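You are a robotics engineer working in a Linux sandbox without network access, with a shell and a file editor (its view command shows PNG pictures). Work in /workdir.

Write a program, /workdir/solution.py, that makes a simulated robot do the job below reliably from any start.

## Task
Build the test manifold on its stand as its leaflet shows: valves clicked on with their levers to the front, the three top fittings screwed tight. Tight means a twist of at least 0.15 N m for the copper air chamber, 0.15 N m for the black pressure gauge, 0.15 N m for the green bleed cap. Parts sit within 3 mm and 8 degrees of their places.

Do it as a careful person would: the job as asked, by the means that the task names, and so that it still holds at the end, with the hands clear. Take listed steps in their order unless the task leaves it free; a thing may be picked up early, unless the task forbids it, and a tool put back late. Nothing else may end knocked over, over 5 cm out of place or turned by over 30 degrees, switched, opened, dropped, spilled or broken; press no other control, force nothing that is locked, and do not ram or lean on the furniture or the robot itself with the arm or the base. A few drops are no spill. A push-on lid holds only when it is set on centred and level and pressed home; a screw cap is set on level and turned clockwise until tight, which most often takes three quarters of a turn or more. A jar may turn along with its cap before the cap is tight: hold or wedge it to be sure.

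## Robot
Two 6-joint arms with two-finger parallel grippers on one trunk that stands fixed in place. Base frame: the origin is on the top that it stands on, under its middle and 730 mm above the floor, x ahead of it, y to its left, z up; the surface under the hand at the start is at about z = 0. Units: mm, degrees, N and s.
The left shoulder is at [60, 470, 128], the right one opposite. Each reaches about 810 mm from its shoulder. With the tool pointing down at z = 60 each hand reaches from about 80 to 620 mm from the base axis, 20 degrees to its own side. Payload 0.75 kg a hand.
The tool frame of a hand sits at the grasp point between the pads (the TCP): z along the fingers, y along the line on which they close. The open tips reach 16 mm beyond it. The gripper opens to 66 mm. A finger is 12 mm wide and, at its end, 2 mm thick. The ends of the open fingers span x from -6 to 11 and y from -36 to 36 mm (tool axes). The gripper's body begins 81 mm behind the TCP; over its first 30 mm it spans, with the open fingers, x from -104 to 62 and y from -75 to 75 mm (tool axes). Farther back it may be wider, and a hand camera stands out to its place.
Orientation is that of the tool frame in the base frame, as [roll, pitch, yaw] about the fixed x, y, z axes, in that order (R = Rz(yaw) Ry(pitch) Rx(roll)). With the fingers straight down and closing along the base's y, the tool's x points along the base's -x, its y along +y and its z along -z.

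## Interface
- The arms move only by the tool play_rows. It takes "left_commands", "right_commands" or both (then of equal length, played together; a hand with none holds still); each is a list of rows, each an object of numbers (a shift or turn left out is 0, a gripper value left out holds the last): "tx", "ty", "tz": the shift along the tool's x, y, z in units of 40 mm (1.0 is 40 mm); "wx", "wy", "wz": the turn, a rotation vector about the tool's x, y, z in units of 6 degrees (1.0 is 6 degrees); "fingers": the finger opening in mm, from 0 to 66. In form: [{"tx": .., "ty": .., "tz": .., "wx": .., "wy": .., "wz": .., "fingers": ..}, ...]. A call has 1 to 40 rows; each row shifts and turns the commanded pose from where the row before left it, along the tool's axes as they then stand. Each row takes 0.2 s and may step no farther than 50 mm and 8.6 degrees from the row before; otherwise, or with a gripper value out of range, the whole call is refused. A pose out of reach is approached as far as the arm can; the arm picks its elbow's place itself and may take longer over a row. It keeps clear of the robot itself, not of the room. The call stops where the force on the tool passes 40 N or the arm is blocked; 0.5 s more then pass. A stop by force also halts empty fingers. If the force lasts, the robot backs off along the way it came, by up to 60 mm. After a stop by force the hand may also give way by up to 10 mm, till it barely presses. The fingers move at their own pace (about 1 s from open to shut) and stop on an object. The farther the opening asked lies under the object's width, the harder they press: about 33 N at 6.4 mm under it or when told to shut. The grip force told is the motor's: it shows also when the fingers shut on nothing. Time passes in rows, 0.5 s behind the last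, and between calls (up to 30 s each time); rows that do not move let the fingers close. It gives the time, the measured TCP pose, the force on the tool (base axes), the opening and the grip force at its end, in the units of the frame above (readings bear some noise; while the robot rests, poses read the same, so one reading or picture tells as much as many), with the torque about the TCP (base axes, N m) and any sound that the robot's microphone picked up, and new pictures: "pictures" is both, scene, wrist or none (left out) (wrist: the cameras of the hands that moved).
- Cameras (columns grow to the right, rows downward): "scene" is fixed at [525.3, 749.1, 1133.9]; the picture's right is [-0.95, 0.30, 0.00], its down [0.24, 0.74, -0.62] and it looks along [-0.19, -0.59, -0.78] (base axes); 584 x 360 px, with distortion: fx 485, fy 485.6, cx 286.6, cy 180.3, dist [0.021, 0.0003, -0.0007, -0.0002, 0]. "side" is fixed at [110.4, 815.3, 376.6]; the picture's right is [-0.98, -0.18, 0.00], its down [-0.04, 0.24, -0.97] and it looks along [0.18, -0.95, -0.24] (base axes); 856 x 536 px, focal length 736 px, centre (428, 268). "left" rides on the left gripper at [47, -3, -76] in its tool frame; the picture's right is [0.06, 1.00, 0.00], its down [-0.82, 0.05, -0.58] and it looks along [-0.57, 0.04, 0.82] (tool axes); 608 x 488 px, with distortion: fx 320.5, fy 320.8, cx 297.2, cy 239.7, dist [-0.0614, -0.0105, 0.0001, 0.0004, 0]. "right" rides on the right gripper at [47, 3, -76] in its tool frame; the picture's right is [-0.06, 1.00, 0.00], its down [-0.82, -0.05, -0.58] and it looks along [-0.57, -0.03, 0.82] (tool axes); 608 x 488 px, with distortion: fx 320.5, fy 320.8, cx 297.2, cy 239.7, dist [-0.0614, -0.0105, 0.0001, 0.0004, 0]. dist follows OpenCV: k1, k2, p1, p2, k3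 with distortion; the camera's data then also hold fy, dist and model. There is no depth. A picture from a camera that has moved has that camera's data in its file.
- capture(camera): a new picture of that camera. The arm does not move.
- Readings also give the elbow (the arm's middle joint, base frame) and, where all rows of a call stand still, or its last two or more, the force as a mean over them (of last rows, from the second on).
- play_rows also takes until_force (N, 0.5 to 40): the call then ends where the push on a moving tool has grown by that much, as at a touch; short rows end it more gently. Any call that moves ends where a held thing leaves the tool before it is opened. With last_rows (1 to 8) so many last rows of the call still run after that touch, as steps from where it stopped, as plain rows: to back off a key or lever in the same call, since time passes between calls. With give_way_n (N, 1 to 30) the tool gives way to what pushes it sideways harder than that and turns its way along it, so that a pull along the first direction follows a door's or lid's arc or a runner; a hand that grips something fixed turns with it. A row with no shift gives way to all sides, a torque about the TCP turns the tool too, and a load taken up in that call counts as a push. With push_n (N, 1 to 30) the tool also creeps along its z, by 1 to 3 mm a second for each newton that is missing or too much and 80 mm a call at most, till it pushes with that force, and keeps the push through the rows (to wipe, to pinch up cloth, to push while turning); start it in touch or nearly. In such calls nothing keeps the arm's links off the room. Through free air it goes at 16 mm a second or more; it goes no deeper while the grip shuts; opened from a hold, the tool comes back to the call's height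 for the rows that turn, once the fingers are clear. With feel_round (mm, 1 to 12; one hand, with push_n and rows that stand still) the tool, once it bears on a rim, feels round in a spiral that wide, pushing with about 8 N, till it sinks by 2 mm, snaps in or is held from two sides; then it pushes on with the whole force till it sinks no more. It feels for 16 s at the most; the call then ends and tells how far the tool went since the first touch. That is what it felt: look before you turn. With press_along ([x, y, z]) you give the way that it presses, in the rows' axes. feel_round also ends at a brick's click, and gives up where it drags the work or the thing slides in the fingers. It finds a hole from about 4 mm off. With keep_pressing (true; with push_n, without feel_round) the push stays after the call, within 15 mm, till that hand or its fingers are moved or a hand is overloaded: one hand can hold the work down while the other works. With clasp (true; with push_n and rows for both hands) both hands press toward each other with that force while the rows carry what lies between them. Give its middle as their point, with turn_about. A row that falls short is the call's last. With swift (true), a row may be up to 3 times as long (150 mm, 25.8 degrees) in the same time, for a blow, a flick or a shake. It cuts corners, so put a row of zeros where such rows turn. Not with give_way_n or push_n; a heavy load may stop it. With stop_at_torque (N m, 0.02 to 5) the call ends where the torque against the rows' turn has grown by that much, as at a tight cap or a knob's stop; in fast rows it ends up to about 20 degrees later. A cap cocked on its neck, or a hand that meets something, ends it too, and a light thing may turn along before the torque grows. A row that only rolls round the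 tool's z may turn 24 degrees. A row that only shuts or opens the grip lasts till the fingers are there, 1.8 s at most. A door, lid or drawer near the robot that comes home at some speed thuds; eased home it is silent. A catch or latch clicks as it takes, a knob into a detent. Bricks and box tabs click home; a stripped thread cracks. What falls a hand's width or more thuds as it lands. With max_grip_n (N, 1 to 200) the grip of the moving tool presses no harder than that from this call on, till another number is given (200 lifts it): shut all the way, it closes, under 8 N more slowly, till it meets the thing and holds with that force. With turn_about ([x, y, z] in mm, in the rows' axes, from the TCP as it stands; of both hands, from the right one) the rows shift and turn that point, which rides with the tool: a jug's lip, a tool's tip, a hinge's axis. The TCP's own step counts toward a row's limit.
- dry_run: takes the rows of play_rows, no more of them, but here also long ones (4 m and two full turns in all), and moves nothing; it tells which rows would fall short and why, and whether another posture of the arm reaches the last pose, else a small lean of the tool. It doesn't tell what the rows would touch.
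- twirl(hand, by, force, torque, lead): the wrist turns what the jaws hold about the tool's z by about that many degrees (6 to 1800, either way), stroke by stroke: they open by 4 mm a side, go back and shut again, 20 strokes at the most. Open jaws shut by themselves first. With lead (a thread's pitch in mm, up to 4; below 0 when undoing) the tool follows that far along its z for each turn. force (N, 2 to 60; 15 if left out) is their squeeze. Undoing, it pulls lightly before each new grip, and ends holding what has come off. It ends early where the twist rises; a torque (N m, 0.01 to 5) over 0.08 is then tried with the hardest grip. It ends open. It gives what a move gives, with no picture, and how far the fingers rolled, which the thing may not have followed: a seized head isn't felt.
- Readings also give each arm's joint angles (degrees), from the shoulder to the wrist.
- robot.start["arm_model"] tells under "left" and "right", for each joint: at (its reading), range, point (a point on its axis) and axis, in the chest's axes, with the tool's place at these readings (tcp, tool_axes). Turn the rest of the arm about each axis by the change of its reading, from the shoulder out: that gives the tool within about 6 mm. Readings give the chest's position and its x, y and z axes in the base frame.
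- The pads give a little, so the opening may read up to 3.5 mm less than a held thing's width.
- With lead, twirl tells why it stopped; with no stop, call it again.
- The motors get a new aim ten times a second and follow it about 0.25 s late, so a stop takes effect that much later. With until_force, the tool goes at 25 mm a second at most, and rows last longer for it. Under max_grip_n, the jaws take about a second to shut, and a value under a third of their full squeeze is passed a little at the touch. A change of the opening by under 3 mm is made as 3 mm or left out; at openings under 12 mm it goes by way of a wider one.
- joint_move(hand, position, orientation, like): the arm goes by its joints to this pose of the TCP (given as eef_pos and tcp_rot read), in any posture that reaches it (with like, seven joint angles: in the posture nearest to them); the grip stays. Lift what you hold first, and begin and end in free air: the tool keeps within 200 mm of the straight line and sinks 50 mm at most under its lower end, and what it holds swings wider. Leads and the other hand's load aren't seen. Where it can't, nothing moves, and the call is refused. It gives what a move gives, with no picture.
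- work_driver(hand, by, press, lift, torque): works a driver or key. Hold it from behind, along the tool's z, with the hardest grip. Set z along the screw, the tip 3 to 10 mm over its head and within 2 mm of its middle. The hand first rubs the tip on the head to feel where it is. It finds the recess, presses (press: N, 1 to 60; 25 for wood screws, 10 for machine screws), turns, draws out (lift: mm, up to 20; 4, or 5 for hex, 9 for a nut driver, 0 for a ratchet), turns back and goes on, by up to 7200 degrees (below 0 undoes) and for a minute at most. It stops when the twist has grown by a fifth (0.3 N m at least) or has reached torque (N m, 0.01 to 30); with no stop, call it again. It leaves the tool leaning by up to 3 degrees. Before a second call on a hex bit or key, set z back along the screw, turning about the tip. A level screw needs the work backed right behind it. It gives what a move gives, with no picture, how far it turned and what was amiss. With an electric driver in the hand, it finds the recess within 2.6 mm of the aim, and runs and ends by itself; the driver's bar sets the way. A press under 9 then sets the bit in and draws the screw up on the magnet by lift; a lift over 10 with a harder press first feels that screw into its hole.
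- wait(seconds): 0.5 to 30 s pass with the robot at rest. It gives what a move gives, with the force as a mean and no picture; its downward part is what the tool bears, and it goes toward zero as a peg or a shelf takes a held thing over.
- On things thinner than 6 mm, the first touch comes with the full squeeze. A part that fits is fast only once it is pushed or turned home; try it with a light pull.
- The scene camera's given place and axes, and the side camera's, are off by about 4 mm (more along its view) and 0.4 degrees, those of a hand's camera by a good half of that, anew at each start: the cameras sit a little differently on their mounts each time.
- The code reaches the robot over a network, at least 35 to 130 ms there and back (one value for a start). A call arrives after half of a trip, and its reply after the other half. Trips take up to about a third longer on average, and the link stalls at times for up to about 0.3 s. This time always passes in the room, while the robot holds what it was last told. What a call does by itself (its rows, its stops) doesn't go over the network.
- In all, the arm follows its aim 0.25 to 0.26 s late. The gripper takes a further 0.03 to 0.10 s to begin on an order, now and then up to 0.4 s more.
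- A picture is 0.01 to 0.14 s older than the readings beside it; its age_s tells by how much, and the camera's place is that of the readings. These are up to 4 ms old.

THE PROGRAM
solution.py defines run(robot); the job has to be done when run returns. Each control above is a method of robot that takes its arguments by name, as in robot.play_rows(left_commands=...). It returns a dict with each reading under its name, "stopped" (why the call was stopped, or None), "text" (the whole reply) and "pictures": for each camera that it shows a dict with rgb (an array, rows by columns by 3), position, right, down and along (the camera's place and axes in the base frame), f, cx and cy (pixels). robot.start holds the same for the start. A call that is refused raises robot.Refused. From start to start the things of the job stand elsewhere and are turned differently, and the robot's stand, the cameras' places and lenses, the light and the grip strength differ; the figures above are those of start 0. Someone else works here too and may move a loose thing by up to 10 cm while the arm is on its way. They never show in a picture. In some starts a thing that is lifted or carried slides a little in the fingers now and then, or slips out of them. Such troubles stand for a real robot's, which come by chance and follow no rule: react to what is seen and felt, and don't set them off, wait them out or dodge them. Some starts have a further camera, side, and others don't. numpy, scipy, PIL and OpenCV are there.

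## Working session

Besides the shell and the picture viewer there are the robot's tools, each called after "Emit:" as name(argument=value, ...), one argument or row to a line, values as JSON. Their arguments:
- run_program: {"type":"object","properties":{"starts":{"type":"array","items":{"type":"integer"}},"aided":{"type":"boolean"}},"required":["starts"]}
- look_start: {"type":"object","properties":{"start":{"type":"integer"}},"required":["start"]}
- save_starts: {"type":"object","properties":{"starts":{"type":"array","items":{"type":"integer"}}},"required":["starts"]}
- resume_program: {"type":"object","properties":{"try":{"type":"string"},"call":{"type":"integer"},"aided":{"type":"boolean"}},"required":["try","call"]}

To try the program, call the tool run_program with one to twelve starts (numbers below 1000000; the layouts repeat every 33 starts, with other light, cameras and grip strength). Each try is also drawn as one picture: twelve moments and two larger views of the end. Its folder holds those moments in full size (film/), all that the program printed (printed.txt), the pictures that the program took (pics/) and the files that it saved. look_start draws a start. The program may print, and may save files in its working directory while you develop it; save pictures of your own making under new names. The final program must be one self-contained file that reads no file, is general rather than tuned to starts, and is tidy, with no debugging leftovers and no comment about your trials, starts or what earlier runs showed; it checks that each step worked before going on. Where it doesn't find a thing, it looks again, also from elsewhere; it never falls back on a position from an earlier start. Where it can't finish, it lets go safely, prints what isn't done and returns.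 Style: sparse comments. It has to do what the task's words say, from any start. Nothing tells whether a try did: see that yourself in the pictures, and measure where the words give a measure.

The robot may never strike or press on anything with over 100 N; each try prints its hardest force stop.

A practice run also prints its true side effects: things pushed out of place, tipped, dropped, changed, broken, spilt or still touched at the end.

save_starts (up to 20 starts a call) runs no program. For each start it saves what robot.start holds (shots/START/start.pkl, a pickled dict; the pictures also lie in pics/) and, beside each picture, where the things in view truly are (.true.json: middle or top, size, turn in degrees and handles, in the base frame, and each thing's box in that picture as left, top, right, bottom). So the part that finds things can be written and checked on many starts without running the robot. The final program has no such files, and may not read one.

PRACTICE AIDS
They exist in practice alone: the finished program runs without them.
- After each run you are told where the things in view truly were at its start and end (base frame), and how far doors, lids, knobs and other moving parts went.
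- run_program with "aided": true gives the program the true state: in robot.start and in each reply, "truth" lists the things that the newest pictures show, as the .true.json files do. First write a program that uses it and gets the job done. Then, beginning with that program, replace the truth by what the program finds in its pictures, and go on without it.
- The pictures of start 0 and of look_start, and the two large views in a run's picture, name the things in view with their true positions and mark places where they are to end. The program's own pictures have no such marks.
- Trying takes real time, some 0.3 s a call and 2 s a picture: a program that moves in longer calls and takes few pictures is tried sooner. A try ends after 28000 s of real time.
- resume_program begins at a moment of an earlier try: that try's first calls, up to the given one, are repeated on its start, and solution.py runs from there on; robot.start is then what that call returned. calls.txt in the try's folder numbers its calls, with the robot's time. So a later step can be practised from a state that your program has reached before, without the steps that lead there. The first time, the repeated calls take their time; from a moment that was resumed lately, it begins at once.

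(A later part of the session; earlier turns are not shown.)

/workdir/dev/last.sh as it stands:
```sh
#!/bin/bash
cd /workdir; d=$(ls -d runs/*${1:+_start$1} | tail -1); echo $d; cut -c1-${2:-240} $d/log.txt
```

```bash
        entry, stuck = self.goal.entry, 0
        for _ in range(14):
            before = self.rise
            gentle = entry + 1 < before < entry + 5.5 and norm(self.miss()) > 1.0
            self.push(0, 0.7 if gentle else float(np.clip(before - entry - 3.5, 2.5, 6)))
            stuck = 0 if before - self.rise > 0.8 or gentle else stuck + 1
            if self.rise < entry - 3.5 or stuck >= (2 if self.rise < entry + 4 else 4):
                break
        return self.rise < entry - 3.5

    def lift(self, height):
        self.arm.ease()
        self.hands.slide(self.arm, self.tool_at(self.goal.entry + height), 8)

    def enter(self):
        """Tries round the seat till the part is both felt and seen to go in."""
        goal = self.goal
        for k, offset in enumerate(PECKS):
            self.shift = np.r_[offset, 0]
            trace('peck', offset)
            self.lift(HOVER if k % 3 == 0 else 7)
            if k % 3 == 0 and not self.look() and not self.look():
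                raise Trouble(f'the {self.thing.name} is not seen in the hand')
            if self.peck():
                self.lower(0, goal.entry - 11)
                self.look(1.5)
                trace('entered', self.rise, self.miss())
                if self.rise < goal.entry - 3 and norm(self.miss()) < 6:
                    return
        raise Trouble(f'the {self.thing.name} does not go in')

    def lower(self, most, depth=-4.0):
        """Feeds the part down its line, with more force only where it sticks."""
        force, stuck = 0, 0
        for _ in range(40):
            before = self.rise
            if before < depth or (self.goal.clicks and 'snap' in self.arm.sounds):
                break
            self.push(force, float(np.clip(before - max(depth, 0), 2.0, 12)))
            stuck = stuck + 1 if before - self.rise < 1.0 else 0
            if stuck and force >= most and (most > 10 or stuck > 1):
                break
            force = min(most, force + 4 * bool(stuck))

    def release(self):
        """Lets go, backs off and sees where the part has come to rest."""
        arm, thing = self.arm, self.thing
        arm.ease()
        if thing.holder is arm:
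            self.world.put_down(thing, spread(1.5, 3))
        arm.fingers(thing.width + 2 * SPARE)
        self.hands.retreat(arm, -arm.pose[:3, 2], BACK)
        return self.hands.snap(arm)


class Screwing:
    """Turns a fitting that sits on its nipple clockwise, stroke by stroke, till it is tight."""

    def __init__(self, seating, push):
        self.arm, self.goal, self.thing, self.push = seating.arm, seating.goal, seating.thing, push
        self.start, self.opening = seating.tool_at(seating.rise), self.thing.width + 2 * SPARE
        self.low, self.high = self.goal.sweep(Room(seating.world, self.arm, [self.thing]), self.start, self.opening, 5)
        self.sink = float(np.clip(seating.rise, 0, THREAD))
        self.at, self.done = 0.0, 0.0
        seating.world.put_down(self.thing, spread(1, 2))

    def turn(self, to, holding=True, **options):
        arm, angles = self.arm, np.linspace(self.at, to, 2 + int(abs(to - self.at) / 8))[1:]
        sunk = np.minimum(self.sink, (self.done + holding * (angles - self.at)) * LEAD / 360)
        path = [arm.joints_for(shifted(self.goal.turned(self.start, a), -z * EZ)) for a, z in zip(angles, sunk)]
        if any(q is None for q in path):
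            raise Trouble('out of reach')
        force = -self.push * holding * EZ
        aims = [aim + arm.strain(q, force, self.thing.pose[:3, 3]) for aim, q in zip(arm.aims_for(path), path)]
        arm.send(aims + aims[-1:] * 2, **options)
        if arm.stopped:
            to = float(np.interp(0, sorted(q[5] - arm.q[5] for q in path), sorted(angles)))
        self.at, self.done = to, self.done + holding * (to - self.at)
        trace('turn', holding, self.at, self.done, self.twist(), arm.torque, arm.force)

    def twist(self):
        axis = self.arm.pose[:3, 2]
        return float(self.arm.torque @ axis / axis[2] - FREE_TWIST / -axis[2])

    def regrip(self):
        arm = self.arm
        arm.fingers(self.opening)
        self.turn(self.low, False)
        if arm.stopped:
            raise Trouble(f'the {arm.side} arm was stopped: {arm.stopped}')
        arm.fingers(0)
        if abs(arm.gap - self.thing.gap) > 5:
            raise Trouble(f'the {self.thing.name} is not on its nipple')

    def tighten(self):
        """Goes on in small steps; True once the twist is enough, or stays high while the fingers slip."""
        twists = []
        if self.high - self.at < 36:
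            self.regrip()
        while len(twists) < 9 and self.at + 4 <= self.high:
            self.turn(self.at + 4)
            twists.append(self.twist())
            if len(twists) > 1 and np.mean(twists[-2:]) > TIGHT:
                return True
            if len(twists) > 3 and np.mean(twists[-3:]) < 0.06:
                return False
        return np.mean(twists[-4:]) > 0.13

    def run(self):
        if self.high - self.low < 36:
            raise Trouble(f'there is no room to turn the {self.thing.name}')
        for _ in range(90):
            if self.done > 5 * 360:
                break
            if self.high - self.at < 12:
                self.regrip()
            self.turn(self.high, stop_at_torque=0.1)
            if (self.arm.stopped or self.twist() > 0.1) and self.tighten():
                return True
        return False
E
cat > src/m_job.py <<'E'

# ---------------------------------------------------------------- the job

# each hand's tool places for the first look round: x, y, z, yaw and tilt
SURVEY = {
    'right': [(310, -145, 260, 0, 0), (350, -250, 240, -60, 15), (150, -250, 240, 30, 15), (200, -100, 240, 120, 15),
              (330, -250, 230, 90, 0), (250, -350, 240, 150, 15), (350, -450, 240, 90, 15), (450, -450, 240, 60, 15),
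              (250, -350, 240, 30, 15), (300, -400, 260, 0, 0)],
    'left': [(280, 0, 240, -75, -15), (250, 50, 240, 0, 15), (150, 150, 240, 0, 15), (300, 250, 240, -90, 15),
             (350, 200, 240, -150, 15), (380, 50, 230, -120, -15), (450, 350, 240, -60, 15), (330, 250, 260, 0, 0)],
}
# each step: the sort of part, its place along the stand and its height
STEPS = [('red', PITCH, 65), ('yellow', 0, 65), ('blue', -PITCH, 65),
         ('pipe', PITCH, 130), ('pipe', 0, 130), ('pipe', -PITCH, 130),
         ('sleeve', PITCH, 127), ('sleeve', -PITCH, 127), ('header', 0, 192),
         ('cap', -PITCH, 226.3), ('gauge', 0, 231.3), ('chamber', PITCH, 250.8)]
# each sort: how deep it goes onto its seat, the lean of the tool that it bears, and the most that it is pushed with
SEATS = {'pipe': (20, 34, 8), 'sleeve': (80, 62, 4), 'header': (20, 28, 12),
         **dict.fromkeys(VALVES, (18.8, 28, 32)), **dict.fromkeys(FITTINGS, (11.7, 24, 4))}
TRIES = 8


def place_of(step):
    sort, y, z = step
    return frame(rz(180 if sort in VALVES else 90), (0, y, z))


class Job:
    def __init__(self, robot):
        self.world = World(robot)
        self.hands, self.placed, self.clicked = Hands(self.world), {}, set()
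        self.mishaps = Trouble, robot.Refused, np.linalg.LinAlgError

    def attempt(self, action, *args):
        """Does one piece of work, with new tries after a mishap."""
        for _ in range(TRIES):
            try:
                return action(*args)
            except self.mishaps as mishap:
                last = mishap
                trace('TROUBLE', repr(mishap))
                self.recover()
        raise Trouble(str(last))

    def recover(self):
        for arm in sorted(self.world.arms.values(), key=lambda arm: self.hands.load(arm) is not None):
            with contextlib.suppress(*self.mishaps):
                self.hands.withdraw(arm)

    def survey(self):
        world, photos = self.world, []
        for side, stops in SURVEY.items():
            arm = world.arms[side]
            for x, y, z, yaw, tilt in stops:
                with contextlib.suppress(Trouble):
                    self.hands.go(arm, arm.joints_for(frame(rz(yaw) @ ry(tilt) @ DOWN, (x, y, z))), 66)
                    photos.append(self.hands.snap(arm))
        world.calibrate(photos)
        world.chart(photos)
        world.find_lost(photos)
        trace('survey', photos)

    def goal(self, step, thing):
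        entry, lean, _ = SEATS[thing.sort]
        if thing.sort in FITTINGS and STEPS[8] in self.placed:
            return Goal(thing, self.placed[STEPS[8]], inv(place_of(STEPS[8])) @ place_of(step), thing.symmetries, entry, lean)
        return Goal(thing, self.world.stand, place_of(step), thing.symmetries, entry, lean)

    def ghosts(self, steps):
        """The parts of these steps, as they will stand."""
        return [(self.world.kinds[step[0]].shape, self.world.stand.pose @ place_of(step)) for step in steps]

    def loose(self):
        return [thing for thing in self.world.known() if thing is not self.world.stand and not thing.seated]

    def distance(self, thing, steps):
        return clearance(self.ghosts(steps), apply(thing.pose, thing.kind.skin), limit=200.0)

    def free_spot(self, thing):
        """A goal on the bare table, well away from everything."""
        world, kind = self.world, thing.free_kind
        ways = (kind.rests[:, None] @ thing.symmetries).reshape(-1, 4, 4)
        rest = ways[(ways[:, 2, :3] @ thing.pose[2, :3] - ways[:, 2, 3] / 100).argmax()]
        inside = ndimage.distance_transform_edt(world.table.sure) * CELL > kind.shape.radius + 25
        spots = GRID[::3, ::3][inside[::3, ::3]]
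        poses = np.array([frame(rz(yaw), spot) for spot in spots for yaw in turns(4, 180)])
        X = apply(rest, kind.skin[::1 + len(kind.skin) // 40]) @ poses[:, :3, :3].transpose(0, 2, 1) + poses[:, None, :3, 3]
        reach = np.linalg.norm(poses[:, :2, 3] - SHOULDER['right'][:2], axis=1)
        score = clearance(Room(world, world.right, [thing], []).solids, X, limit=55.0) \
            + 0.4 * clearance(self.ghosts(STEPS), X, limit=130.0) - np.maximum(np.abs(reach - 360) - 160, 0) \
            - 0.02 * np.linalg.norm(poses[:, :3, 3] - thing.pose[:3, 3], axis=1) - 0.05 * np.maximum(poses[:, 0, 3] - 330, 0)
        spot = shifted(poses[(score + RNG.uniform(0, 4, len(score))).argmax()], rest[2, 3] * EZ)
        variants = np.concatenate([frame(rz(yaw) @ rest[:3, :3]) @ thing.symmetries for yaw in (0, 180)])
        trace('spot', thing.name, spot[:3, 3], score.max())
        return Goal(thing, world.stand, inv(world.stand.pose) @ spot, variants)

    def put_aside(self, thing):
        self.locate([thing])
        goal = self.free_spot(thing)
        seating = Seating(self.hands, goal, self.hands.fetch(goal))
        seating.hover()
        seating.look()
        seating.lower(0)
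        if not self.hands.sight(seating.release(), thing):
            self.hands.confirm(thing)

    def make_room(self):
        """Moves the parts that are in the manifold's way, or that it would fence in."""
        for thing in sorted(self.loose(), key=lambda thing: -thing.pose[2, 3]):
            if thing.local is None or thing.sort in VALVES or self.distance(thing, STEPS) > 110:
                continue
            k = max(k for k, step in enumerate(STEPS) if step[0] == thing.sort)
            costs = (Planner(self.world, thing, self.goal(STEPS[k], thing), more=self.ghosts(STEPS[:n])).pick()[0] for n in (k, 0))
            if self.distance(thing, STEPS) < 12 or next(costs) > min(next(costs) + 0.9, 9):
                with contextlib.suppress(Trouble):
                    self.attempt(self.put_aside, thing)

    def locate(self, things):
        """Searches till one of these parts has a known place; other lost ones are sought only near by."""
        for thing in self.world.lost():
            if thing.local is None and thing.last_seen is not None:
                self.hands.search(thing, 1)
        if all(thing.local is None for thing in things):
            self.hands.search(things[0])
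        if all(thing.local is None for thing in things):
            raise Trouble(f'no {things[0].sort} is to be found')

    def choose(self, step):
        things = [thing for thing in self.world.things.values() if thing.sort == step[0] and not thing.seated]
        self.locate(things)
        for thing in self.loose():
            if thing.holder is not None and thing not in things:
                self.put_aside(thing)
        known = [thing for thing in things if thing.local is not None]
        chosen = min(known, key=lambda thing: (thing.holder is None, self.distance(thing, [step])))
        for thing in self.loose():
            if thing is not chosen and self.distance(thing, [step]) < 8:
                self.put_aside(thing)
        return chosen

    def in_place(self, goal):
        beside, above, turn = goal.error()
        trace('error', goal.thing.name, beside, above, turn)
        return beside < 3.5 and abs(above) < 4.5 and turn < (4.5 if goal.clicks else 6)

    def inspect(self, step, thing, photo):
        """Sees that a part is where it belongs, and from then on takes it to be there."""
        world, goal = self.world, self.goal(step, thing)
        for other in self.placed.values():
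            world.observe(photo, other)
        if not (self.hands.sight(photo, thing) and self.in_place(goal)):
            self.hands.confirm(thing, 25)
            if not self.in_place(goal):
                raise Trouble(f'the {thing.name} is not in its place')
        world.put_on_stand(thing, world.stand.pose @ place_of(step), spread(0.6, 0.6, 0.3, 0.4, 0.4, 0.6))
        thing.seated, self.placed[step] = True, thing

    def install(self, step):
        hands, thing = self.hands, self.choose(step)
        goal = self.goal(step, thing)
        beside, above, turn = goal.error()
        begun = thing.holder is None and beside < 4.5 and -5 < above < goal.entry - 3 and turn < 25
        if begun and not (goal.clicks or goal.threaded) and self.in_place(goal):
            return self.inspect(step, thing, hands.view(thing.pose[:3, 3], [], 190, 25))
        try:
            seating = Seating(hands, goal, hands.take_in_place(goal) if begun else hands.fetch(goal))
        except Cramped:
            others = [other for other in self.loose() if other is not thing]
            near = [other for other in others if norm(other.pose[:3, 3] - thing.pose[:3, 3]) < 60 + other.kind.shape.radius]
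            if thing.holder is not None or near:
                self.put_aside(thing if thing.holder is not None else near[RNG.integers(len(near))])
            raise
        seating.arm.sounds = ''
        if not begun:
            self.clicked.discard(thing)
            seating.hover()
            trace('checkpoint', 'hover')
            seating.enter()
        seating.lower(4 if thing in self.clicked else SEATS[thing.sort][2], -9 if goal.clicks else -4)
        if 'snap' in seating.arm.sounds:
            self.clicked.add(thing)
        fast = Screwing(seating, 6 if begun else 3).run() if goal.threaded else thing in self.clicked or not goal.clicks
        photo = seating.release()
        if not fast and not begun:
            hands.sight(photo, thing)
            raise Trouble(f'the {thing.name} is not fast')
        self.inspect(step, thing, photo)

    def review(self):
        """Looks over what is built, and takes back the steps that have come undone."""
        world, sights = self.world, []
        middle = apply(world.stand.pose, (0, 0, 0.6 * max(step[2] for step in self.placed)))
        photos = [self.hands.view(middle, sights, 260, 20) for _ in range(2)]
        for thing in self.placed.values():
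            world.loosen(thing, spread(1.5, 1.5))
        seen = {thing: [] for thing in self.placed.values()}
        for photo in photos:
            world.recall(photo)
            world.observe(photo, world.stand)
            for thing in seen:
                seen[thing].append(world.observe(photo, thing, [NUDGED]))
            trace('photo', photo, 'review')
        for step, thing in list(self.placed.items()):
            goal = Goal(thing, world.stand, place_of(step), thing.symmetries)
            if (False in seen[thing] and True not in seen[thing]) or not self.in_place(goal):
                thing.seated = False
                del self.placed[step]
                with contextlib.suppress(Trouble):
                    self.inspect(step, thing, self.hands.view(thing.pose[:3, 3], [], 190, 20))

    def left_to_do(self):
        steps = [step for step in STEPS if step not in self.placed]
        valves = [self.world.things[step[0]] for step in steps if step[0] in VALVES]
        first = [thing.sort for thing in valves if thing.local is not None and self.distance(thing, STEPS) < 40]
        return sorted(steps, key=lambda step: step[0] not in first)

    def build(self):
        self.make_room()
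        for _ in range(2 * len(STEPS)):
            if not self.left_to_do():
                break
            self.hands.barred.clear()
            self.attempt(self.install, self.left_to_do()[0])
            trace('checkpoint', 'step%d' % len(self.placed))
            if len(self.placed) in (8, len(STEPS)):
                self.attempt(self.review)

    def leave(self):
        for thing in self.loose():
            if thing.holder is not None:
                with contextlib.suppress(Trouble):
                    self.attempt(self.put_aside, thing)
        for arm in self.world.arms.values():
            with contextlib.suppress(Trouble):
                self.attempt(self.hands.park, arm)


def run(robot):
    job = Job(robot)
    try:
        job.survey()
        job.build()
    except job.mishaps as mishap:
        print('Stopped:', mishap)
    job.leave()
    for sort, y, _ in job.left_to_do():
        print(f'Not done: {sort} at {y:.0f} mm along the stand')
E
cat > dev/harness.py <<'E'

# ======== dev harness
import pickle, glob, time, os, sys, traceback, gzip
np.set_printoptions(suppress=True,precision=2,linewidth=200)
LOG=open('log.txt','w');T0=time.time()
def log(*a):
    print(*[np.round(x,2) if isinstance(x,(np.ndarray,float)) else x for x in a],file=LOG,flush=True)
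class Rec:
    def __init__(s,robot): s.r=robot;s.start=robot.start;s.Refused=robot.Refused;s.n=0;s.last=robot.start;s.calls=[];s.fmax=0
    def __getattr__(s,name):
        f=getattr(s.r,name)
        def g(**k):
            r=f(**k);s.n+=1
            if 'time' in r: s.last=r
            s.calls.append((s.n,name,{a:b for a,b in k.items() if 'commands' not in a},{a:b for a,b in r.items() if a not in('pictures','truth')}))
            return r
        return g
    def dump(s): pickle.dump(s.calls,open('calls.pkl','wb'))
def state(j):
    w=j.world;r=w.robot;t=w.table
    return {'n':r.n,'key':(r.last['time'],r.last['left_joint angles'],r.last['right_joint angles']),'cov':w.cov,'wood':w.wood,'last_q':w.last_q,
        'boards':[T for _,T in w.boards],'arms':{s:{k:v for k,v in a.__dict__.items() if k not in('robot','mate')} for s,a in w.arms.items()},
        'things':{n:(x.local,x.holder and x.holder.side,x.width,x.gap,x.seated,x.last_seen) for n,x in w.things.items()},
        'table':(t.heights,t.on_stand,t.open,t.sure,[T for _,T in t.fixtures[3:]]),'placed':{k:v.name for k,v in j.placed.items()},'clicked':[x.name for x in j.clicked]}
def checkpoint(tag):
    r=J[0].world.robot
    pickle.dump(state(J[0]),gzip.open('ck_%s_%d.pkl'%(tag,r.n),'wb',1));log('checkpoint',tag,r.n,r.last['time'],'real %.0f cpu %.0f'%(time.time()-T0,time.process_time()));r.dump()
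def job_from(robot,st):
    fm=World.find_mount;World.find_mount=lambda *a:None;robot.start=dict(robot.start,pictures={'left':0,'right':0})
    j=Job(robot);World.find_mount=fm;w=j.world;w.cov,w.wood,w.last_q=st['cov'],st['wood'],st['last_q']
    w.boards=[(board_shape(*b[1:]),T) for b,T in zip(BOARDS,st['boards'])]
    for k,a in w.arms.items(): a.__dict__.update(st['arms'][k])
    for n,(l,h,*o) in st['things'].items(): x=w.things[n];x.local,x.holder=l,h and w.arms[h];x.width,x.gap,x.seated,x.last_seen=o
    t=w.table=Table.__new__(Table);t.heights,t.on_stand,t.open,t.sure,L=st['table'];t.fixtures=FIXTURES+[(LEAFLET,T) for T in L];t.account_for([])
    j.placed={k:w.things[v] for k,v in st['placed'].items()};j.clicked={w.things[n] for n in st['clicked']}
    return j
def restore(robot):
    s=robot.start;start=os.getcwd().split('start')[-1];o=[]
    for f in glob.glob('/workdir/runs/*_start%s/ck_*.pkl'%start):
        try: st=pickle.load(gzip.open(f,'rb'))
        except Exception: continue
        o.append((abs(st['key'][0]-s['time'])+np.abs(np.subtract(st['key'][2],s['right_joint angles'])).sum()+np.abs(np.subtract(st['key'][1],s['left_joint angles'])).sum(),f,st))
    best=min(o,key=lambda x:x[0]);log('restored',best[:2]);robot.n=best[2]['n']
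    return job_from(robot,best[2])
def draw(w,ph,name):
    im=np.clip(ph.soft/256*125/np.exp(ph.wood[2]),0,255).astype(np.uint8)
    ts=w.known();sc=[(t.kind.shape,t.pose) for t in ts]+w.boards
    for i in range(len(ts)):
        if not ph.within(ph.project(ts[i].pose[:3,3]),-100): continue
        c=ph.match(ph.contour(sc+ph.screens,i),3)
        for u,o,t in zip(c['uv'],c['offset'],c['trust']):
            cv2.circle(im,tuple(int(x) for x in u*16),12,(0,255,0) if t>.3 and abs(o)<1.3 else (255,0,255) if t>.3 else (0,255,255),-1,cv2.LINE_AA,4)
    cv2.imwrite(name+'.jpg',im[...,::-1])
J=[None];NP=[0];OB=[]
def trace(what,*a):
    if what=='reply':
        r=a[1];x=[l for l in r['text'].split('\n') if not l.startswith(('left_','right_','time','chest')) and 'picture' not in l.lower() and 'joints allow' not in l and 'stops so far' not in l]
        if x: log('  reply',a[0],r['time'],' | '.join(x)[:200])
    elif what=='photo':
        NP[0]+=1;draw(J[0].world,a[0],'p%03d_%s'%(NP[0],a[1]));log('  photo',NP[0],a[1],'call',J[0].world.robot.n,*OB[-7:]);OB.clear()
    elif what=='observe':
        f=a[1];OB.append('%s %.2f/%.0f/%.1f'%(a[0].replace(' ',''),f.share,f.points,f.surprise))
    elif what=='best': log('  best',a[0],'%.2f/%.2f'%(a[1].share,a[1].paint),a[1].pose[:3,3],a[1].pose[:3,2])
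    elif what=='checkpoint': checkpoint(a[0])
    elif what=='survey':
        log('lost',[t.name for t in J[0].world.lost()],'stand',J[0].world.stand.pose[:2,3]);checkpoint('survey')
    elif what=='TROUBLE':
        log('TROUBLE',a[0],'call',J[0].world.robot.n,[f.name for f in traceback.extract_tb(sys.exc_info()[2])][1:]);checkpoint('trouble')
    elif what=='mount': log('  mount',a[0],a[1].share)
    elif what=='leaflet': log('  leaflet',a[0],a[1] is not None and a[1][:2,3])
    elif what not in('find','board','rest'): log(' ',what,*a)
def boot(robot):
    robot=Rec(robot)
    if robot.start['time']>0.5: J[0]=restore(robot)
    else: J[0]=Job(robot);J[0].survey()
    return J[0]
def run(robot):
    job=boot(robot)
    try:
        if job.placed or any(t.holder for t in job.world.known()): job.make_room=lambda:None
        job.build()
    except job.mishaps as m: log('STOPPED',m);print('Stopped:',m)
    except Exception: log('CRASH',traceback.format_exc());job.world.robot.dump();raise
    job.leave();job.world.robot.dump()
    log('END',job.left_to_do(),'calls',job.world.robot.n,'real %.0f cpu %.0f'%(time.time()-T0,time.process_time()))
E
cat > dev/mk.sh <<'E'
#!/bin/bash
cd /workdir; (echo "import os; os.environ['OMP_NUM_THREADS']=os.environ['OPENBLAS_NUM_THREADS']='1'"; cat src/[a-y]_*.py dev/harness.py ${1:+dev/$1.py}) > solution.py; python -m py_compile solution.py; python -m pyflakes solution.py 2>/dev/null | grep -v redefinition
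E
python - <<'E'
s=open('/workdir/dev/lib.py').read()
s=s[:s.index('def from_ck')]+'''def from_ck(f):
    import gzip
    src=open('/workdir/dev/harness.py').read();exec(src[src.index('def job_from'):src.index('def restore')],globals())
    r=Fake(load(0));r.Refused=KeyError
    return job_from(r,pickle.load(gzip.open(_g.glob(f)[-1],'rb')))
'''
open('/workdir/dev/lib.py','w').write(s)
s=open('/workdir/dev/mos.py').read()
s=s.replace("glob.glob('/workdir/runs/'+sys.argv[1]+'*')","glob.glob('/workdir/runs/'+sys.argv[1]+('' if 'start' in sys.argv[1] else '*'))")
open('/workdir/dev/mos.py','w').write(s)
E
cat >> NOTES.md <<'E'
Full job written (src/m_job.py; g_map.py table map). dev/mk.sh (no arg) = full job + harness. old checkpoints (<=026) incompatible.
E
dev/mk.sh; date
```

```text
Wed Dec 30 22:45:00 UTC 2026
```

Emit:
run_program(
  starts=[0,4],
)

```text
start 0: the program ran to its end; ended at 462 s after 164 calls; force stops 0; side effects: none; picture: runs/027_start0/film.png
truly, at the start (base frame, mm): copper pipe middle [498.0, 239.0, 62.0], turned -81.0 degrees; copper pipe middle [443.0, 230.0, 62.0], turned -81.0 degrees; copper pipe middle [388.0, 221.0, 62.0], turned -81.0 degrees; foam pipe sleeve middle [174.0, 25.0, 27.0], turned 79.0 degrees; foam pipe sleeve middle [325.0, 137.0, 39.0], turned 22.0 degrees; brass header middle [332.0, -225.0, 44.0], turned 87.0 degrees; red shut-off valve middle [381.0, 143.0, 26.0], turned -135.0 degrees; yellow shut-off valve middle [174.0, 132.0, 14.0], turned -6.0 degrees; blue shut-off valve middle [495.0, 155.0, 47.0], turned -81.0 degrees; copper air chamber middle [561.0, -380.0, 14.0], turned 143.0 degrees; black pressure gauge middle [430.0, -406.0, 19.0], turned 121.0 degrees; green bleed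 cap middle [186.0, -380.0, 14.0], turned 79.0 degrees; pipe peg board middle [391.0, 181.0, 15.0], turned -81.0 degrees; fittings peg board middle [333.0, -322.0, 11.0], turned -79.0 degrees; blue touch-up pot middle [355.0, 375.0, 24.0], turned -90.0 degrees; owners label middle [470.0, 385.0, 75.0], turned -90.0 degrees
truly, at the end (base frame, mm): copper pipe middle [498.0, 239.0, 62.0], turned -81.0 degrees; copper pipe middle [-30.0, -172.0, 8.0], turned -45.0 degrees; copper pipe middle [185.0, -196.0, 50.0], turned -118.0 degrees; foam pipe sleeve middle [174.0, 25.0, 27.0], turned 79.0 degrees; foam pipe sleeve middle [-27.0, -303.0, 27.0], turned -80.0 degrees; brass header middle [90.0, -170.0, 32.0], turned 45.0 degrees; red shut-off valve middle [381.0, 143.0, 26.0], turned -135.0 degrees; yellow shut-off valve middle [174.0, 132.0, 14.0], turned -6.0 degrees; blue shut-off valve middle [495.0, 155.0, 47.0], turned -81.0 degrees; copper air chamber middle [561.0, -380.0, 14.0], turned 143.0 degrees; black pressure gauge middle [430.0, -406.0, 19.0], turned 121.0 degrees; green bleed cap middle [186.0, -380.0, 14.0], turned 79.0 degrees; red key box middle [260.0, 375.0, 15.0], turned -87.0 degrees; blue touch-up pot middle [355.0, 375.0, 24.0], turned -90.0 degrees; yellow knob box middle [260.0, 465.0, 18.0], turned -87.0 degrees; fittings peg board middle [333.0, -322.0, 11.0], turned -79.0 degrees
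Stopped: there is no way to take the red

start 4: the program ran to its end; ended at 1823 s after 967 calls; force stops 0; side effects: none; picture: runs/027_start4/film.png
truly, at the start (base frame, mm): copper pipe middle [487.0, 110.0, 62.0], turned -86.0 degrees; copper pipe middle [431.0, 105.0, 62.0], turned -86.0 degrees; copper pipe middle [376.0, 101.0, 62.0], turned -86.0 degrees; foam pipe sleeve middle [176.0, -192.0, 27.0], turned -20.0 degrees; foam pipe sleeve middle [450.0, -142.0, 16.0], turned -94.0 degrees; brass header middle [408.0, -454.0, 44.0], turned -178.0 degrees; red shut-off valve middle [402.0, 21.0, 47.0], turned -86.0 degrees; yellow shut-off valve middle [207.0, 29.0, 19.0], turned 137.0 degrees; blue shut-off valve middle [477.0, 27.0, 47.0], turned -86.0 degrees; copper air chamber middle [265.0, -261.0, 14.0], turned -19.0 degrees; black pressure gauge middle [242.0, -198.0, 19.0], turned -123.0 degrees; green bleed cap middle [439.0, -210.0, 14.0], turned 101.0 degrees; pipe peg board middle [376.0, 61.0, 15.0], turned -86.0 degrees; fittings peg board middle [348.0, -445.0, 11.0], turned -82.0 degrees; blue touch-up pot middle [355.0, 275.0, 24.0], turned -90.0 degrees; owners label middle [470.0, 285.0, 75.0], turned -90.0 degrees
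truly, at the end (base frame, mm): copper pipe middle [359.0, -270.0, 130.0], turned 56.0 degrees; copper pipe middle [360.0, -190.0, 130.0], turned -103.0 degrees; copper pipe middle [360.0, -110.0, 130.0], turned -82.0 degrees; foam pipe sleeve middle [359.0, -270.0, 127.0], turned -67.0 degrees; foam pipe sleeve middle [360.0, -110.0, 127.0], turned 157.0 degrees; brass header middle [359.0, -190.0, 192.0], turned -90.0 degrees; red shut-off valve middle [354.0, -110.0, 65.0], turned -91.0 degrees; yellow shut-off valve middle [354.0, -190.0, 65.0], turned -91.0 degrees; blue shut-off valve middle [353.0, -270.0, 65.0], turned -91.0 degrees; copper air chamber middle [359.0, -110.0, 251.0], turned 170.0 degrees; black pressure gauge middle [359.0, -190.0, 231.0], turned -58.0 degrees; green bleed cap middle [359.0, -270.0, 226.0], turned 153.0 degrees; yellow knob box middle [260.0, 365.0, 18.0], turned -87.0 degrees; red key box middle [260.0, 275.0, 15.0], turned -87.0 degrees; green touch-up pot middle [355.0, 365.0, 24.0], turned -90.0 degrees; blue touch-up pot middle [355.0, 275.0, 24.0], turned -90.0 degrees
```

```bash
cd /workdir; for s in 0 4; do dev/last.sh $s 170 | grep -E "^(runs|TROUBLE|CRASH|STOPPED|END|lost|checkpoint s)|pick|spot|error|Error"; done
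```

```text
runs/027_start0
lost [] stand [352.04 -92.16]
checkpoint survey 36 64.6 real 123 cpu 58
  spot header [  80. -172.   32.] 102.53
  pick header 0.0 right (12.8, 0, -90, 0, 0)
  pick red 10.0 None None
  spot pipe 1 [ 176. -196.   50.] 97.66
  pick pipe 1 0.52 left (7.6, 33, -30, 0)
TROUBLE Cramped('there is no way to take the red') call 75 ['install', 'fetch']
  pick red 10.0 None None
  spot pipe 2 [ -16. -148.   50.] 95.16
  pick pipe 2 0.87 left (7.6, 33, 30, 0)
TROUBLE Trouble('the pipe 2 is not seen in the hand') call 94 ['install', 'put_aside', 'fetch', 'hand_over']
  spot pipe 2 [ -40. -148.    8.] 99.76
TROUBLE Trouble('the pipe 2 has slid in the fingers') call 103 ['install', 'choose', 'put_aside', 'fetch', 'hand_over']
  spot pipe 2 [ -40. -172.    8.] 99.34
  pick red 10.0 None None
  spot sleeve 2 [ -40. -292.   27.] 95.27
  pick sleeve 2 0.55 right (16.8, 15, 30, 0)
TROUBLE Cramped('there is no way to take the red') call 153 ['install', 'fetch']
  pick red 10.0 None None
TROUBLE Cramped('there is no way to take the red') call 155 ['install', 'fetch']
  pick red 10.0 None None
TROUBLE Cramped('there is no way to take the red') call 157 ['install', 'fetch']
  pick red 10.0 None None
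TROUBLE Cramped('there is no way to take the red') call 159 ['install', 'fetch']
  pick red 10.0 None None
TROUBLE Cramped('there is no way to take the red') call 161 ['install', 'fetch']
STOPPED there is no way to take the red
END [('red', 80.0, 65), ('yellow', 0, 65), ('blue', -80.0, 65), ('pipe', 80.0, 130), ('pipe', 0, 130), ('pipe', -80.0, 130), ('sleeve', 80.0, 127), ('sleeve', -80.0, 127)
runs/027_start4
lost [] stand [ 359.1 -192.7]
checkpoint survey 36 66.3 real 124 cpu 60
  pick red 0.35 right (13.3, 25, -15, 0, 14)
  error red 0.04 1.95 1.24
checkpoint step1 77 158.8 real 223 cpu 74
  pick yellow 1.11 left (13.3, -25, 75, 0, 7)
  error yellow 0.94 1.76 1.03
checkpoint step2 135 267.3 real 362 cpu 81
  pick blue 1.53 right (13.3, 25, 30, 0, 1)
  error blue 1.31 1.67 2.18
checkpoint step3 175 335.6 real 445 cpu 84
  pick pipe 1 1.03 right (7.6, 33, -30, 0)
TROUBLE Trouble('the right hand met something') call 182 ['install', 'fetch', 'take', 'settle']
  pick pipe 1 1.03 right (7.6, 33, -30, 0)
  error pipe 1 0.69 0.54 0.99
checkpoint step4 212 404.1 real 515 cpu 91
  pick pipe 2 1.17 right (7.6, 10, -30, 0)
  error pipe 2 1.28 0.21 0.35
checkpoint step5 286 514.6 real 645 cpu 96
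  pick pipe 3 1.64 left (7.6, 33, -15, 0)
TROUBLE Trouble('the pipe 3 has slid in the fingers') call 304 ['install', 'fetch', 'hand_over']
  error pipe 3 1.08 1.65 0.9
checkpoint step6 351 647.9 real 813 cpu 108
  pick sleeve 1 1.92 right (16.8, 15, -120, 0)
TROUBLE Trouble('the sleeve 1 is not where it was') call 393 ['install', 'inspect', 'confirm']
  pick sleeve 1 1.58 right (16.8, -15, 45, 0)
  error sleeve 1 0.89 -0.61 0.98
checkpoint step7 434 813.9 real 1013 cpu 120
  pick sleeve 2 0.0 right (16.8, -15, 180, 0)
  error sleeve 2 0.77 -2.5 0.24
checkpoint step8 472 878.8 real 1094 cpu 124
  error red 0.12 0.02 1.39
  error yellow 0.29 -0.07 1.23
  error blue 0.2 -0.18 0.63
  error pipe 1 3.0 0.74 1.03
  error pipe 2 0.77 0.25 0.71
  error pipe 3 0.23 -0.22 0.52
  error sleeve 1 0.7 0.15 0.27
  error sleeve 2 0.82 -0.14 0.2
  pick header 0.0 right (12.8, 0, -90, 0, 0)
  error header 1.69 2.45 1.57
checkpoint step9 509 944.7 real 1188 cpu 129
  pick cap 0.68 right (15.1, 10, 15, 0)
TROUBLE Trouble('the cap does not go in') call 654 ['install', 'enter']
  error cap 0.84 -0.13 2.05
checkpoint step10 743 1318.2 real 1753 cpu 137
  pick gauge 3.25 right (24.7, 9.5, 180, 0)
  error gauge 0.42 0.12 0.78
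checkpoint step11 831 1527.5 real 2096 cpu 144
  pick chamber 3.56 right (13.1, 16, -60, 0)
  error chamber 0.68 6.14 0.1
  error chamber 4.36 2.4 0.7
TROUBLE Trouble('the chamber is not in its place') call 936 ['install', 'inspect']
TROUBLE Trouble('the right hand met something') call 944 ['install', 'take_in_place', 'take', 'settle']
  error chamber 1.08 1.09 0.43
checkpoint step12 962 1810.1 real 2551 cpu 157
  error red 0.28 -0.04 1.15
  error yellow 0.16 -0.17 0.49
  error blue 0.29 0.1 0.89
  error pipe 1 3.09 0.72 1.01
  error pipe 2 0.06 0.24 0.52
  error pipe 3 0.12 -0.31 0.5
  error sleeve 1 0.48 -0.08 0.31
  error sleeve 2 0.89 -0.12 0.33
  error header 0.6 0.1 0.22
  error cap 0.13 -0.71 1.31
  error gauge 0.31 -0.03 0.12
  error chamber 0.39 0.02 0.4
END [] calls 967 real 2563 cpu 158
```

```bash
cd /workdir; wc -l src/*.py dev/harness.py; cat dev/mk.sh dev/last.sh; cat dev/harness.py; cat dev/lib.py
```

```text
   161 src/a_geom.py
   167 src/b_shapes.py
    67 src/c_paint.py
   140 src/d_photo.py
   156 src/e_arm.py
   161 src/f_parts.py
   135 src/g_fit.py
   100 src/g_map.py
   323 src/h_world.py
   102 src/i_room.py
   248 src/j_plan.py
   255 src/k_hands.py
   182 src/l_build.py
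   247 src/m_job.py
    85 dev/harness.py
  2529 total
#!/bin/bash
cd /workdir; (echo "import os; os.environ['OMP_NUM_THREADS']=os.environ['OPENBLAS_NUM_THREADS']='1'"; cat src/[a-y]_*.py dev/harness.py ${1:+dev/$1.py}) > solution.py; python -m py_compile solution.py; python -m pyflakes solution.py 2>/dev/null | grep -v redefinition
#!/bin/bash
cd /workdir; d=$(ls -d runs/*${1:+_start$1} | tail -1); echo $d; cut -c1-${2:-240} $d/log.txt

# ======== dev harness
import pickle, glob, time, os, sys, traceback, gzip
np.set_printoptions(suppress=True,precision=2,linewidth=200)
LOG=open('log.txt','w');T0=time.time()
def log(*a):
    print(*[np.round(x,2) if isinstance(x,(np.ndarray,float)) else x for x in a],file=LOG,flush=True)
class Rec:
    def __init__(s,robot): s.r=robot;s.start=robot.start;s.Refused=robot.Refused;s.n=0;s.last=robot.start;s.calls=[];s.fmax=0
    def __getattr__(s,name):
        f=getattr(s.r,name)
        def g(**k):
            r=f(**k);s.n+=1
            if 'time' in r: s.last=r
            s.calls.append((s.n,name,{a:b for a,b in k.items() if 'commands' not in a},{a:b for a,b in r.items() if a not in('pictures','truth')}))
            return r
        return g
    def dump(s): pickle.dump(s.calls,open('calls.pkl','wb'))
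def state(j):
    w=j.world;r=w.robot;t=w.table
    return {'n':r.n,'key':(r.last['time'],r.last['left_joint angles'],r.last['right_joint angles']),'cov':w.cov,'wood':w.wood,'last_q':w.last_q,
        'boards':[T for _,T in w.boards],'arms':{s:{k:v for k,v in a.__dict__.items() if k not in('robot','mate')} for s,a in w.arms.items()},
        'things':{n:(x.local,x.holder and x.holder.side,x.width,x.gap,x.seated,x.last_seen) for n,x in w.things.items()},
        'table':(t.heights,t.on_stand,t.open,t.sure,[T for _,T in t.fixtures[3:]]),'placed':{k:v.name for k,v in j.placed.items()},'clicked':[x.name for x in j.clicked]}
def checkpoint(tag):
    r=J[0].world.robot
    pickle.dump(state(J[0]),gzip.open('ck_%s_%d.pkl'%(tag,r.n),'wb',1));log('checkpoint',tag,r.n,r.last['time'],'real %.0f cpu %.0f'%(time.time()-T0,time.process_time()));r.dump()
def job_from(robot,st):
    fm=World.find_mount;World.find_mount=lambda *a:None;robot.start=dict(robot.start,pictures={'left':0,'right':0})
    j=Job(robot);World.find_mount=fm;w=j.world;w.cov,w.wood,w.last_q=st['cov'],st['wood'],st['last_q']
    w.boards=[(board_shape(*b[1:]),T) for b,T in zip(BOARDS,st['boards'])]
    for k,a in w.arms.items(): a.__dict__.update(st['arms'][k])
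    for n,(l,h,*o) in st['things'].items(): x=w.things[n];x.local,x.holder=l,h and w.arms[h];x.width,x.gap,x.seated,x.last_seen=o
    t=w.table=Table.__new__(Table);t.heights,t.on_stand,t.open,t.sure,L=st['table'];t.fixtures=FIXTURES+[(LEAFLET,T) for T in L];t.account_for([])
    j.placed={k:w.things[v] for k,v in st['placed'].items()};j.clicked={w.things[n] for n in st['clicked']}
    return j
def restore(robot):
    s=robot.start;start=os.getcwd().split('start')[-1];o=[]
    for f in glob.glob('/workdir/runs/*_start%s/ck_*.pkl'%start):
        try: st=pickle.load(gzip.open(f,'rb'))
        except Exception: continue
        o.append((abs(st['key'][0]-s['time'])+np.abs(np.subtract(st['key'][2],s['right_joint angles'])).sum()+np.abs(np.subtract(st['key'][1],s['left_joint angles'])).sum(),f,st))
    best=min(o,key=lambda x:x[0]);log('restored',best[:2]);robot.n=best[2]['n']
    return job_from(robot,best[2])
def draw(w,ph,name):
    im=np.clip(ph.soft/256*125/np.exp(ph.wood[2]),0,255).astype(np.uint8)
    ts=w.known();sc=[(t.kind.shape,t.pose) for t in ts]+w.boards
    for i in range(len(ts)):
        if not ph.within(ph.project(ts[i].pose[:3,3]),-100): continue
        c=ph.match(ph.contour(sc+ph.screens,i),3)
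        for u,o,t in zip(c['uv'],c['offset'],c['trust']):
            cv2.circle(im,tuple(int(x) for x in u*16),12,(0,255,0) if t>.3 and abs(o)<1.3 else (255,0,255) if t>.3 else (0,255,255),-1,cv2.LINE_AA,4)
    cv2.imwrite(name+'.jpg',im[...,::-1])
J=[None];NP=[0];OB=[]
def trace(what,*a):
    if what=='reply':
        r=a[1];x=[l for l in r['text'].split('\n') if not l.startswith(('left_','right_','time','chest')) and 'picture' not in l.lower() and 'joints allow' not in l and 'stops so far' not in l]
        if x: log('  reply',a[0],r['time'],' | '.join(x)[:200])
    elif what=='photo':
        NP[0]+=1;draw(J[0].world,a[0],'p%03d_%s'%(NP[0],a[1]));log('  photo',NP[0],a[1],'call',J[0].world.robot.n,*OB[-7:]);OB.clear()
    elif what=='observe':
        f=a[1];OB.append('%s %.2f/%.0f/%.1f'%(a[0].replace(' ',''),f.share,f.points,f.surprise))
    elif what=='best': log('  best',a[0],'%.2f/%.2f'%(a[1].share,a[1].paint),a[1].pose[:3,3],a[1].pose[:3,2])
    elif what=='checkpoint': checkpoint(a[0])
    elif what=='survey':
        log('lost',[t.name for t in J[0].world.lost()],'stand',J[0].world.stand.pose[:2,3]);checkpoint('survey')
    elif what=='TROUBLE':
        log('TROUBLE',a[0],'call',J[0].world.robot.n,[f.name for f in traceback.extract_tb(sys.exc_info()[2])][1:]);checkpoint('trouble')
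    elif what=='mount': log('  mount',a[0],a[1].share)
    elif what=='leaflet': log('  leaflet',a[0],a[1] is not None and a[1][:2,3])
    elif what not in('find','board','rest'): log(' ',what,*a)
def boot(robot):
    robot=Rec(robot)
    if robot.start['time']>0.5: J[0]=restore(robot)
    else: J[0]=Job(robot);J[0].survey()
    return J[0]
def run(robot):
    job=boot(robot)
    try:
        if job.placed or any(t.holder for t in job.world.known()): job.make_room=lambda:None
        job.build()
    except job.mishaps as m: log('STOPPED',m);print('Stopped:',m)
    except Exception: log('CRASH',traceback.format_exc());job.world.robot.dump();raise
    job.leave();job.world.robot.dump()
    log('END',job.left_to_do(),'calls',job.world.robot.n,'real %.0f cpu %.0f'%(time.time()-T0,time.process_time()))
import glob as _g
from common import *
for _f in sorted(_g.glob('/workdir/src/[a-y]_*.py')): exec(compile(open(_f).read(),_f,'exec'))
PAL=np.array([(120,90,60),(200,160,0),(255,110,30),(255,0,0),(255,255,0),(0,60,255),(0,200,0),(0,0,0),(255,255,255),(90,140,170),(255,0,255),(128,128,128),(60,0,60)],np.float32)
def classes(ph): return (ODDS[ph.cells(ph.soft)]@PAL).astype(np.uint8)
def readT(r,h): return frame(Rot.from_euler('xyz',r[h+'_tcp_rot'],degrees=True).as_matrix(),r[h+'_eef_pos'])
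def overlay(ph,scene,k=2,ks=None,reach=3,gain=None):
    im=up(np.clip(ph.rgb*(gain or 125/np.exp(ph.wood[2])),0,255).astype(np.uint8),k)
    for i in (range(len(scene)) if ks is None else ks):
        c=ph.match(ph.contour(scene,i),reach)
        for u,o,t in zip(c['uv'],c['offset'],c['trust']):
            cv2.circle(im,tuple(int(x) for x in((u+.5)*k-.5)*16),14,(0,255,0) if t>.3 and abs(o)<1.2 else (255,0,255) if t>.3 else (0,255,255),-1,cv2.LINE_AA,4)
    return im
class Fake:
    def __init__(s,st): s.start=st;s.n=0
def from_ck(f):
    import gzip
    src=open('/workdir/dev/harness.py').read();exec(src[src.index('def job_from'):src.index('def restore')],globals())
    r=Fake(load(0));r.Refused=KeyError
    return job_from(r,pickle.load(gzip.open(_g.glob(f)[-1],'rb')))
```

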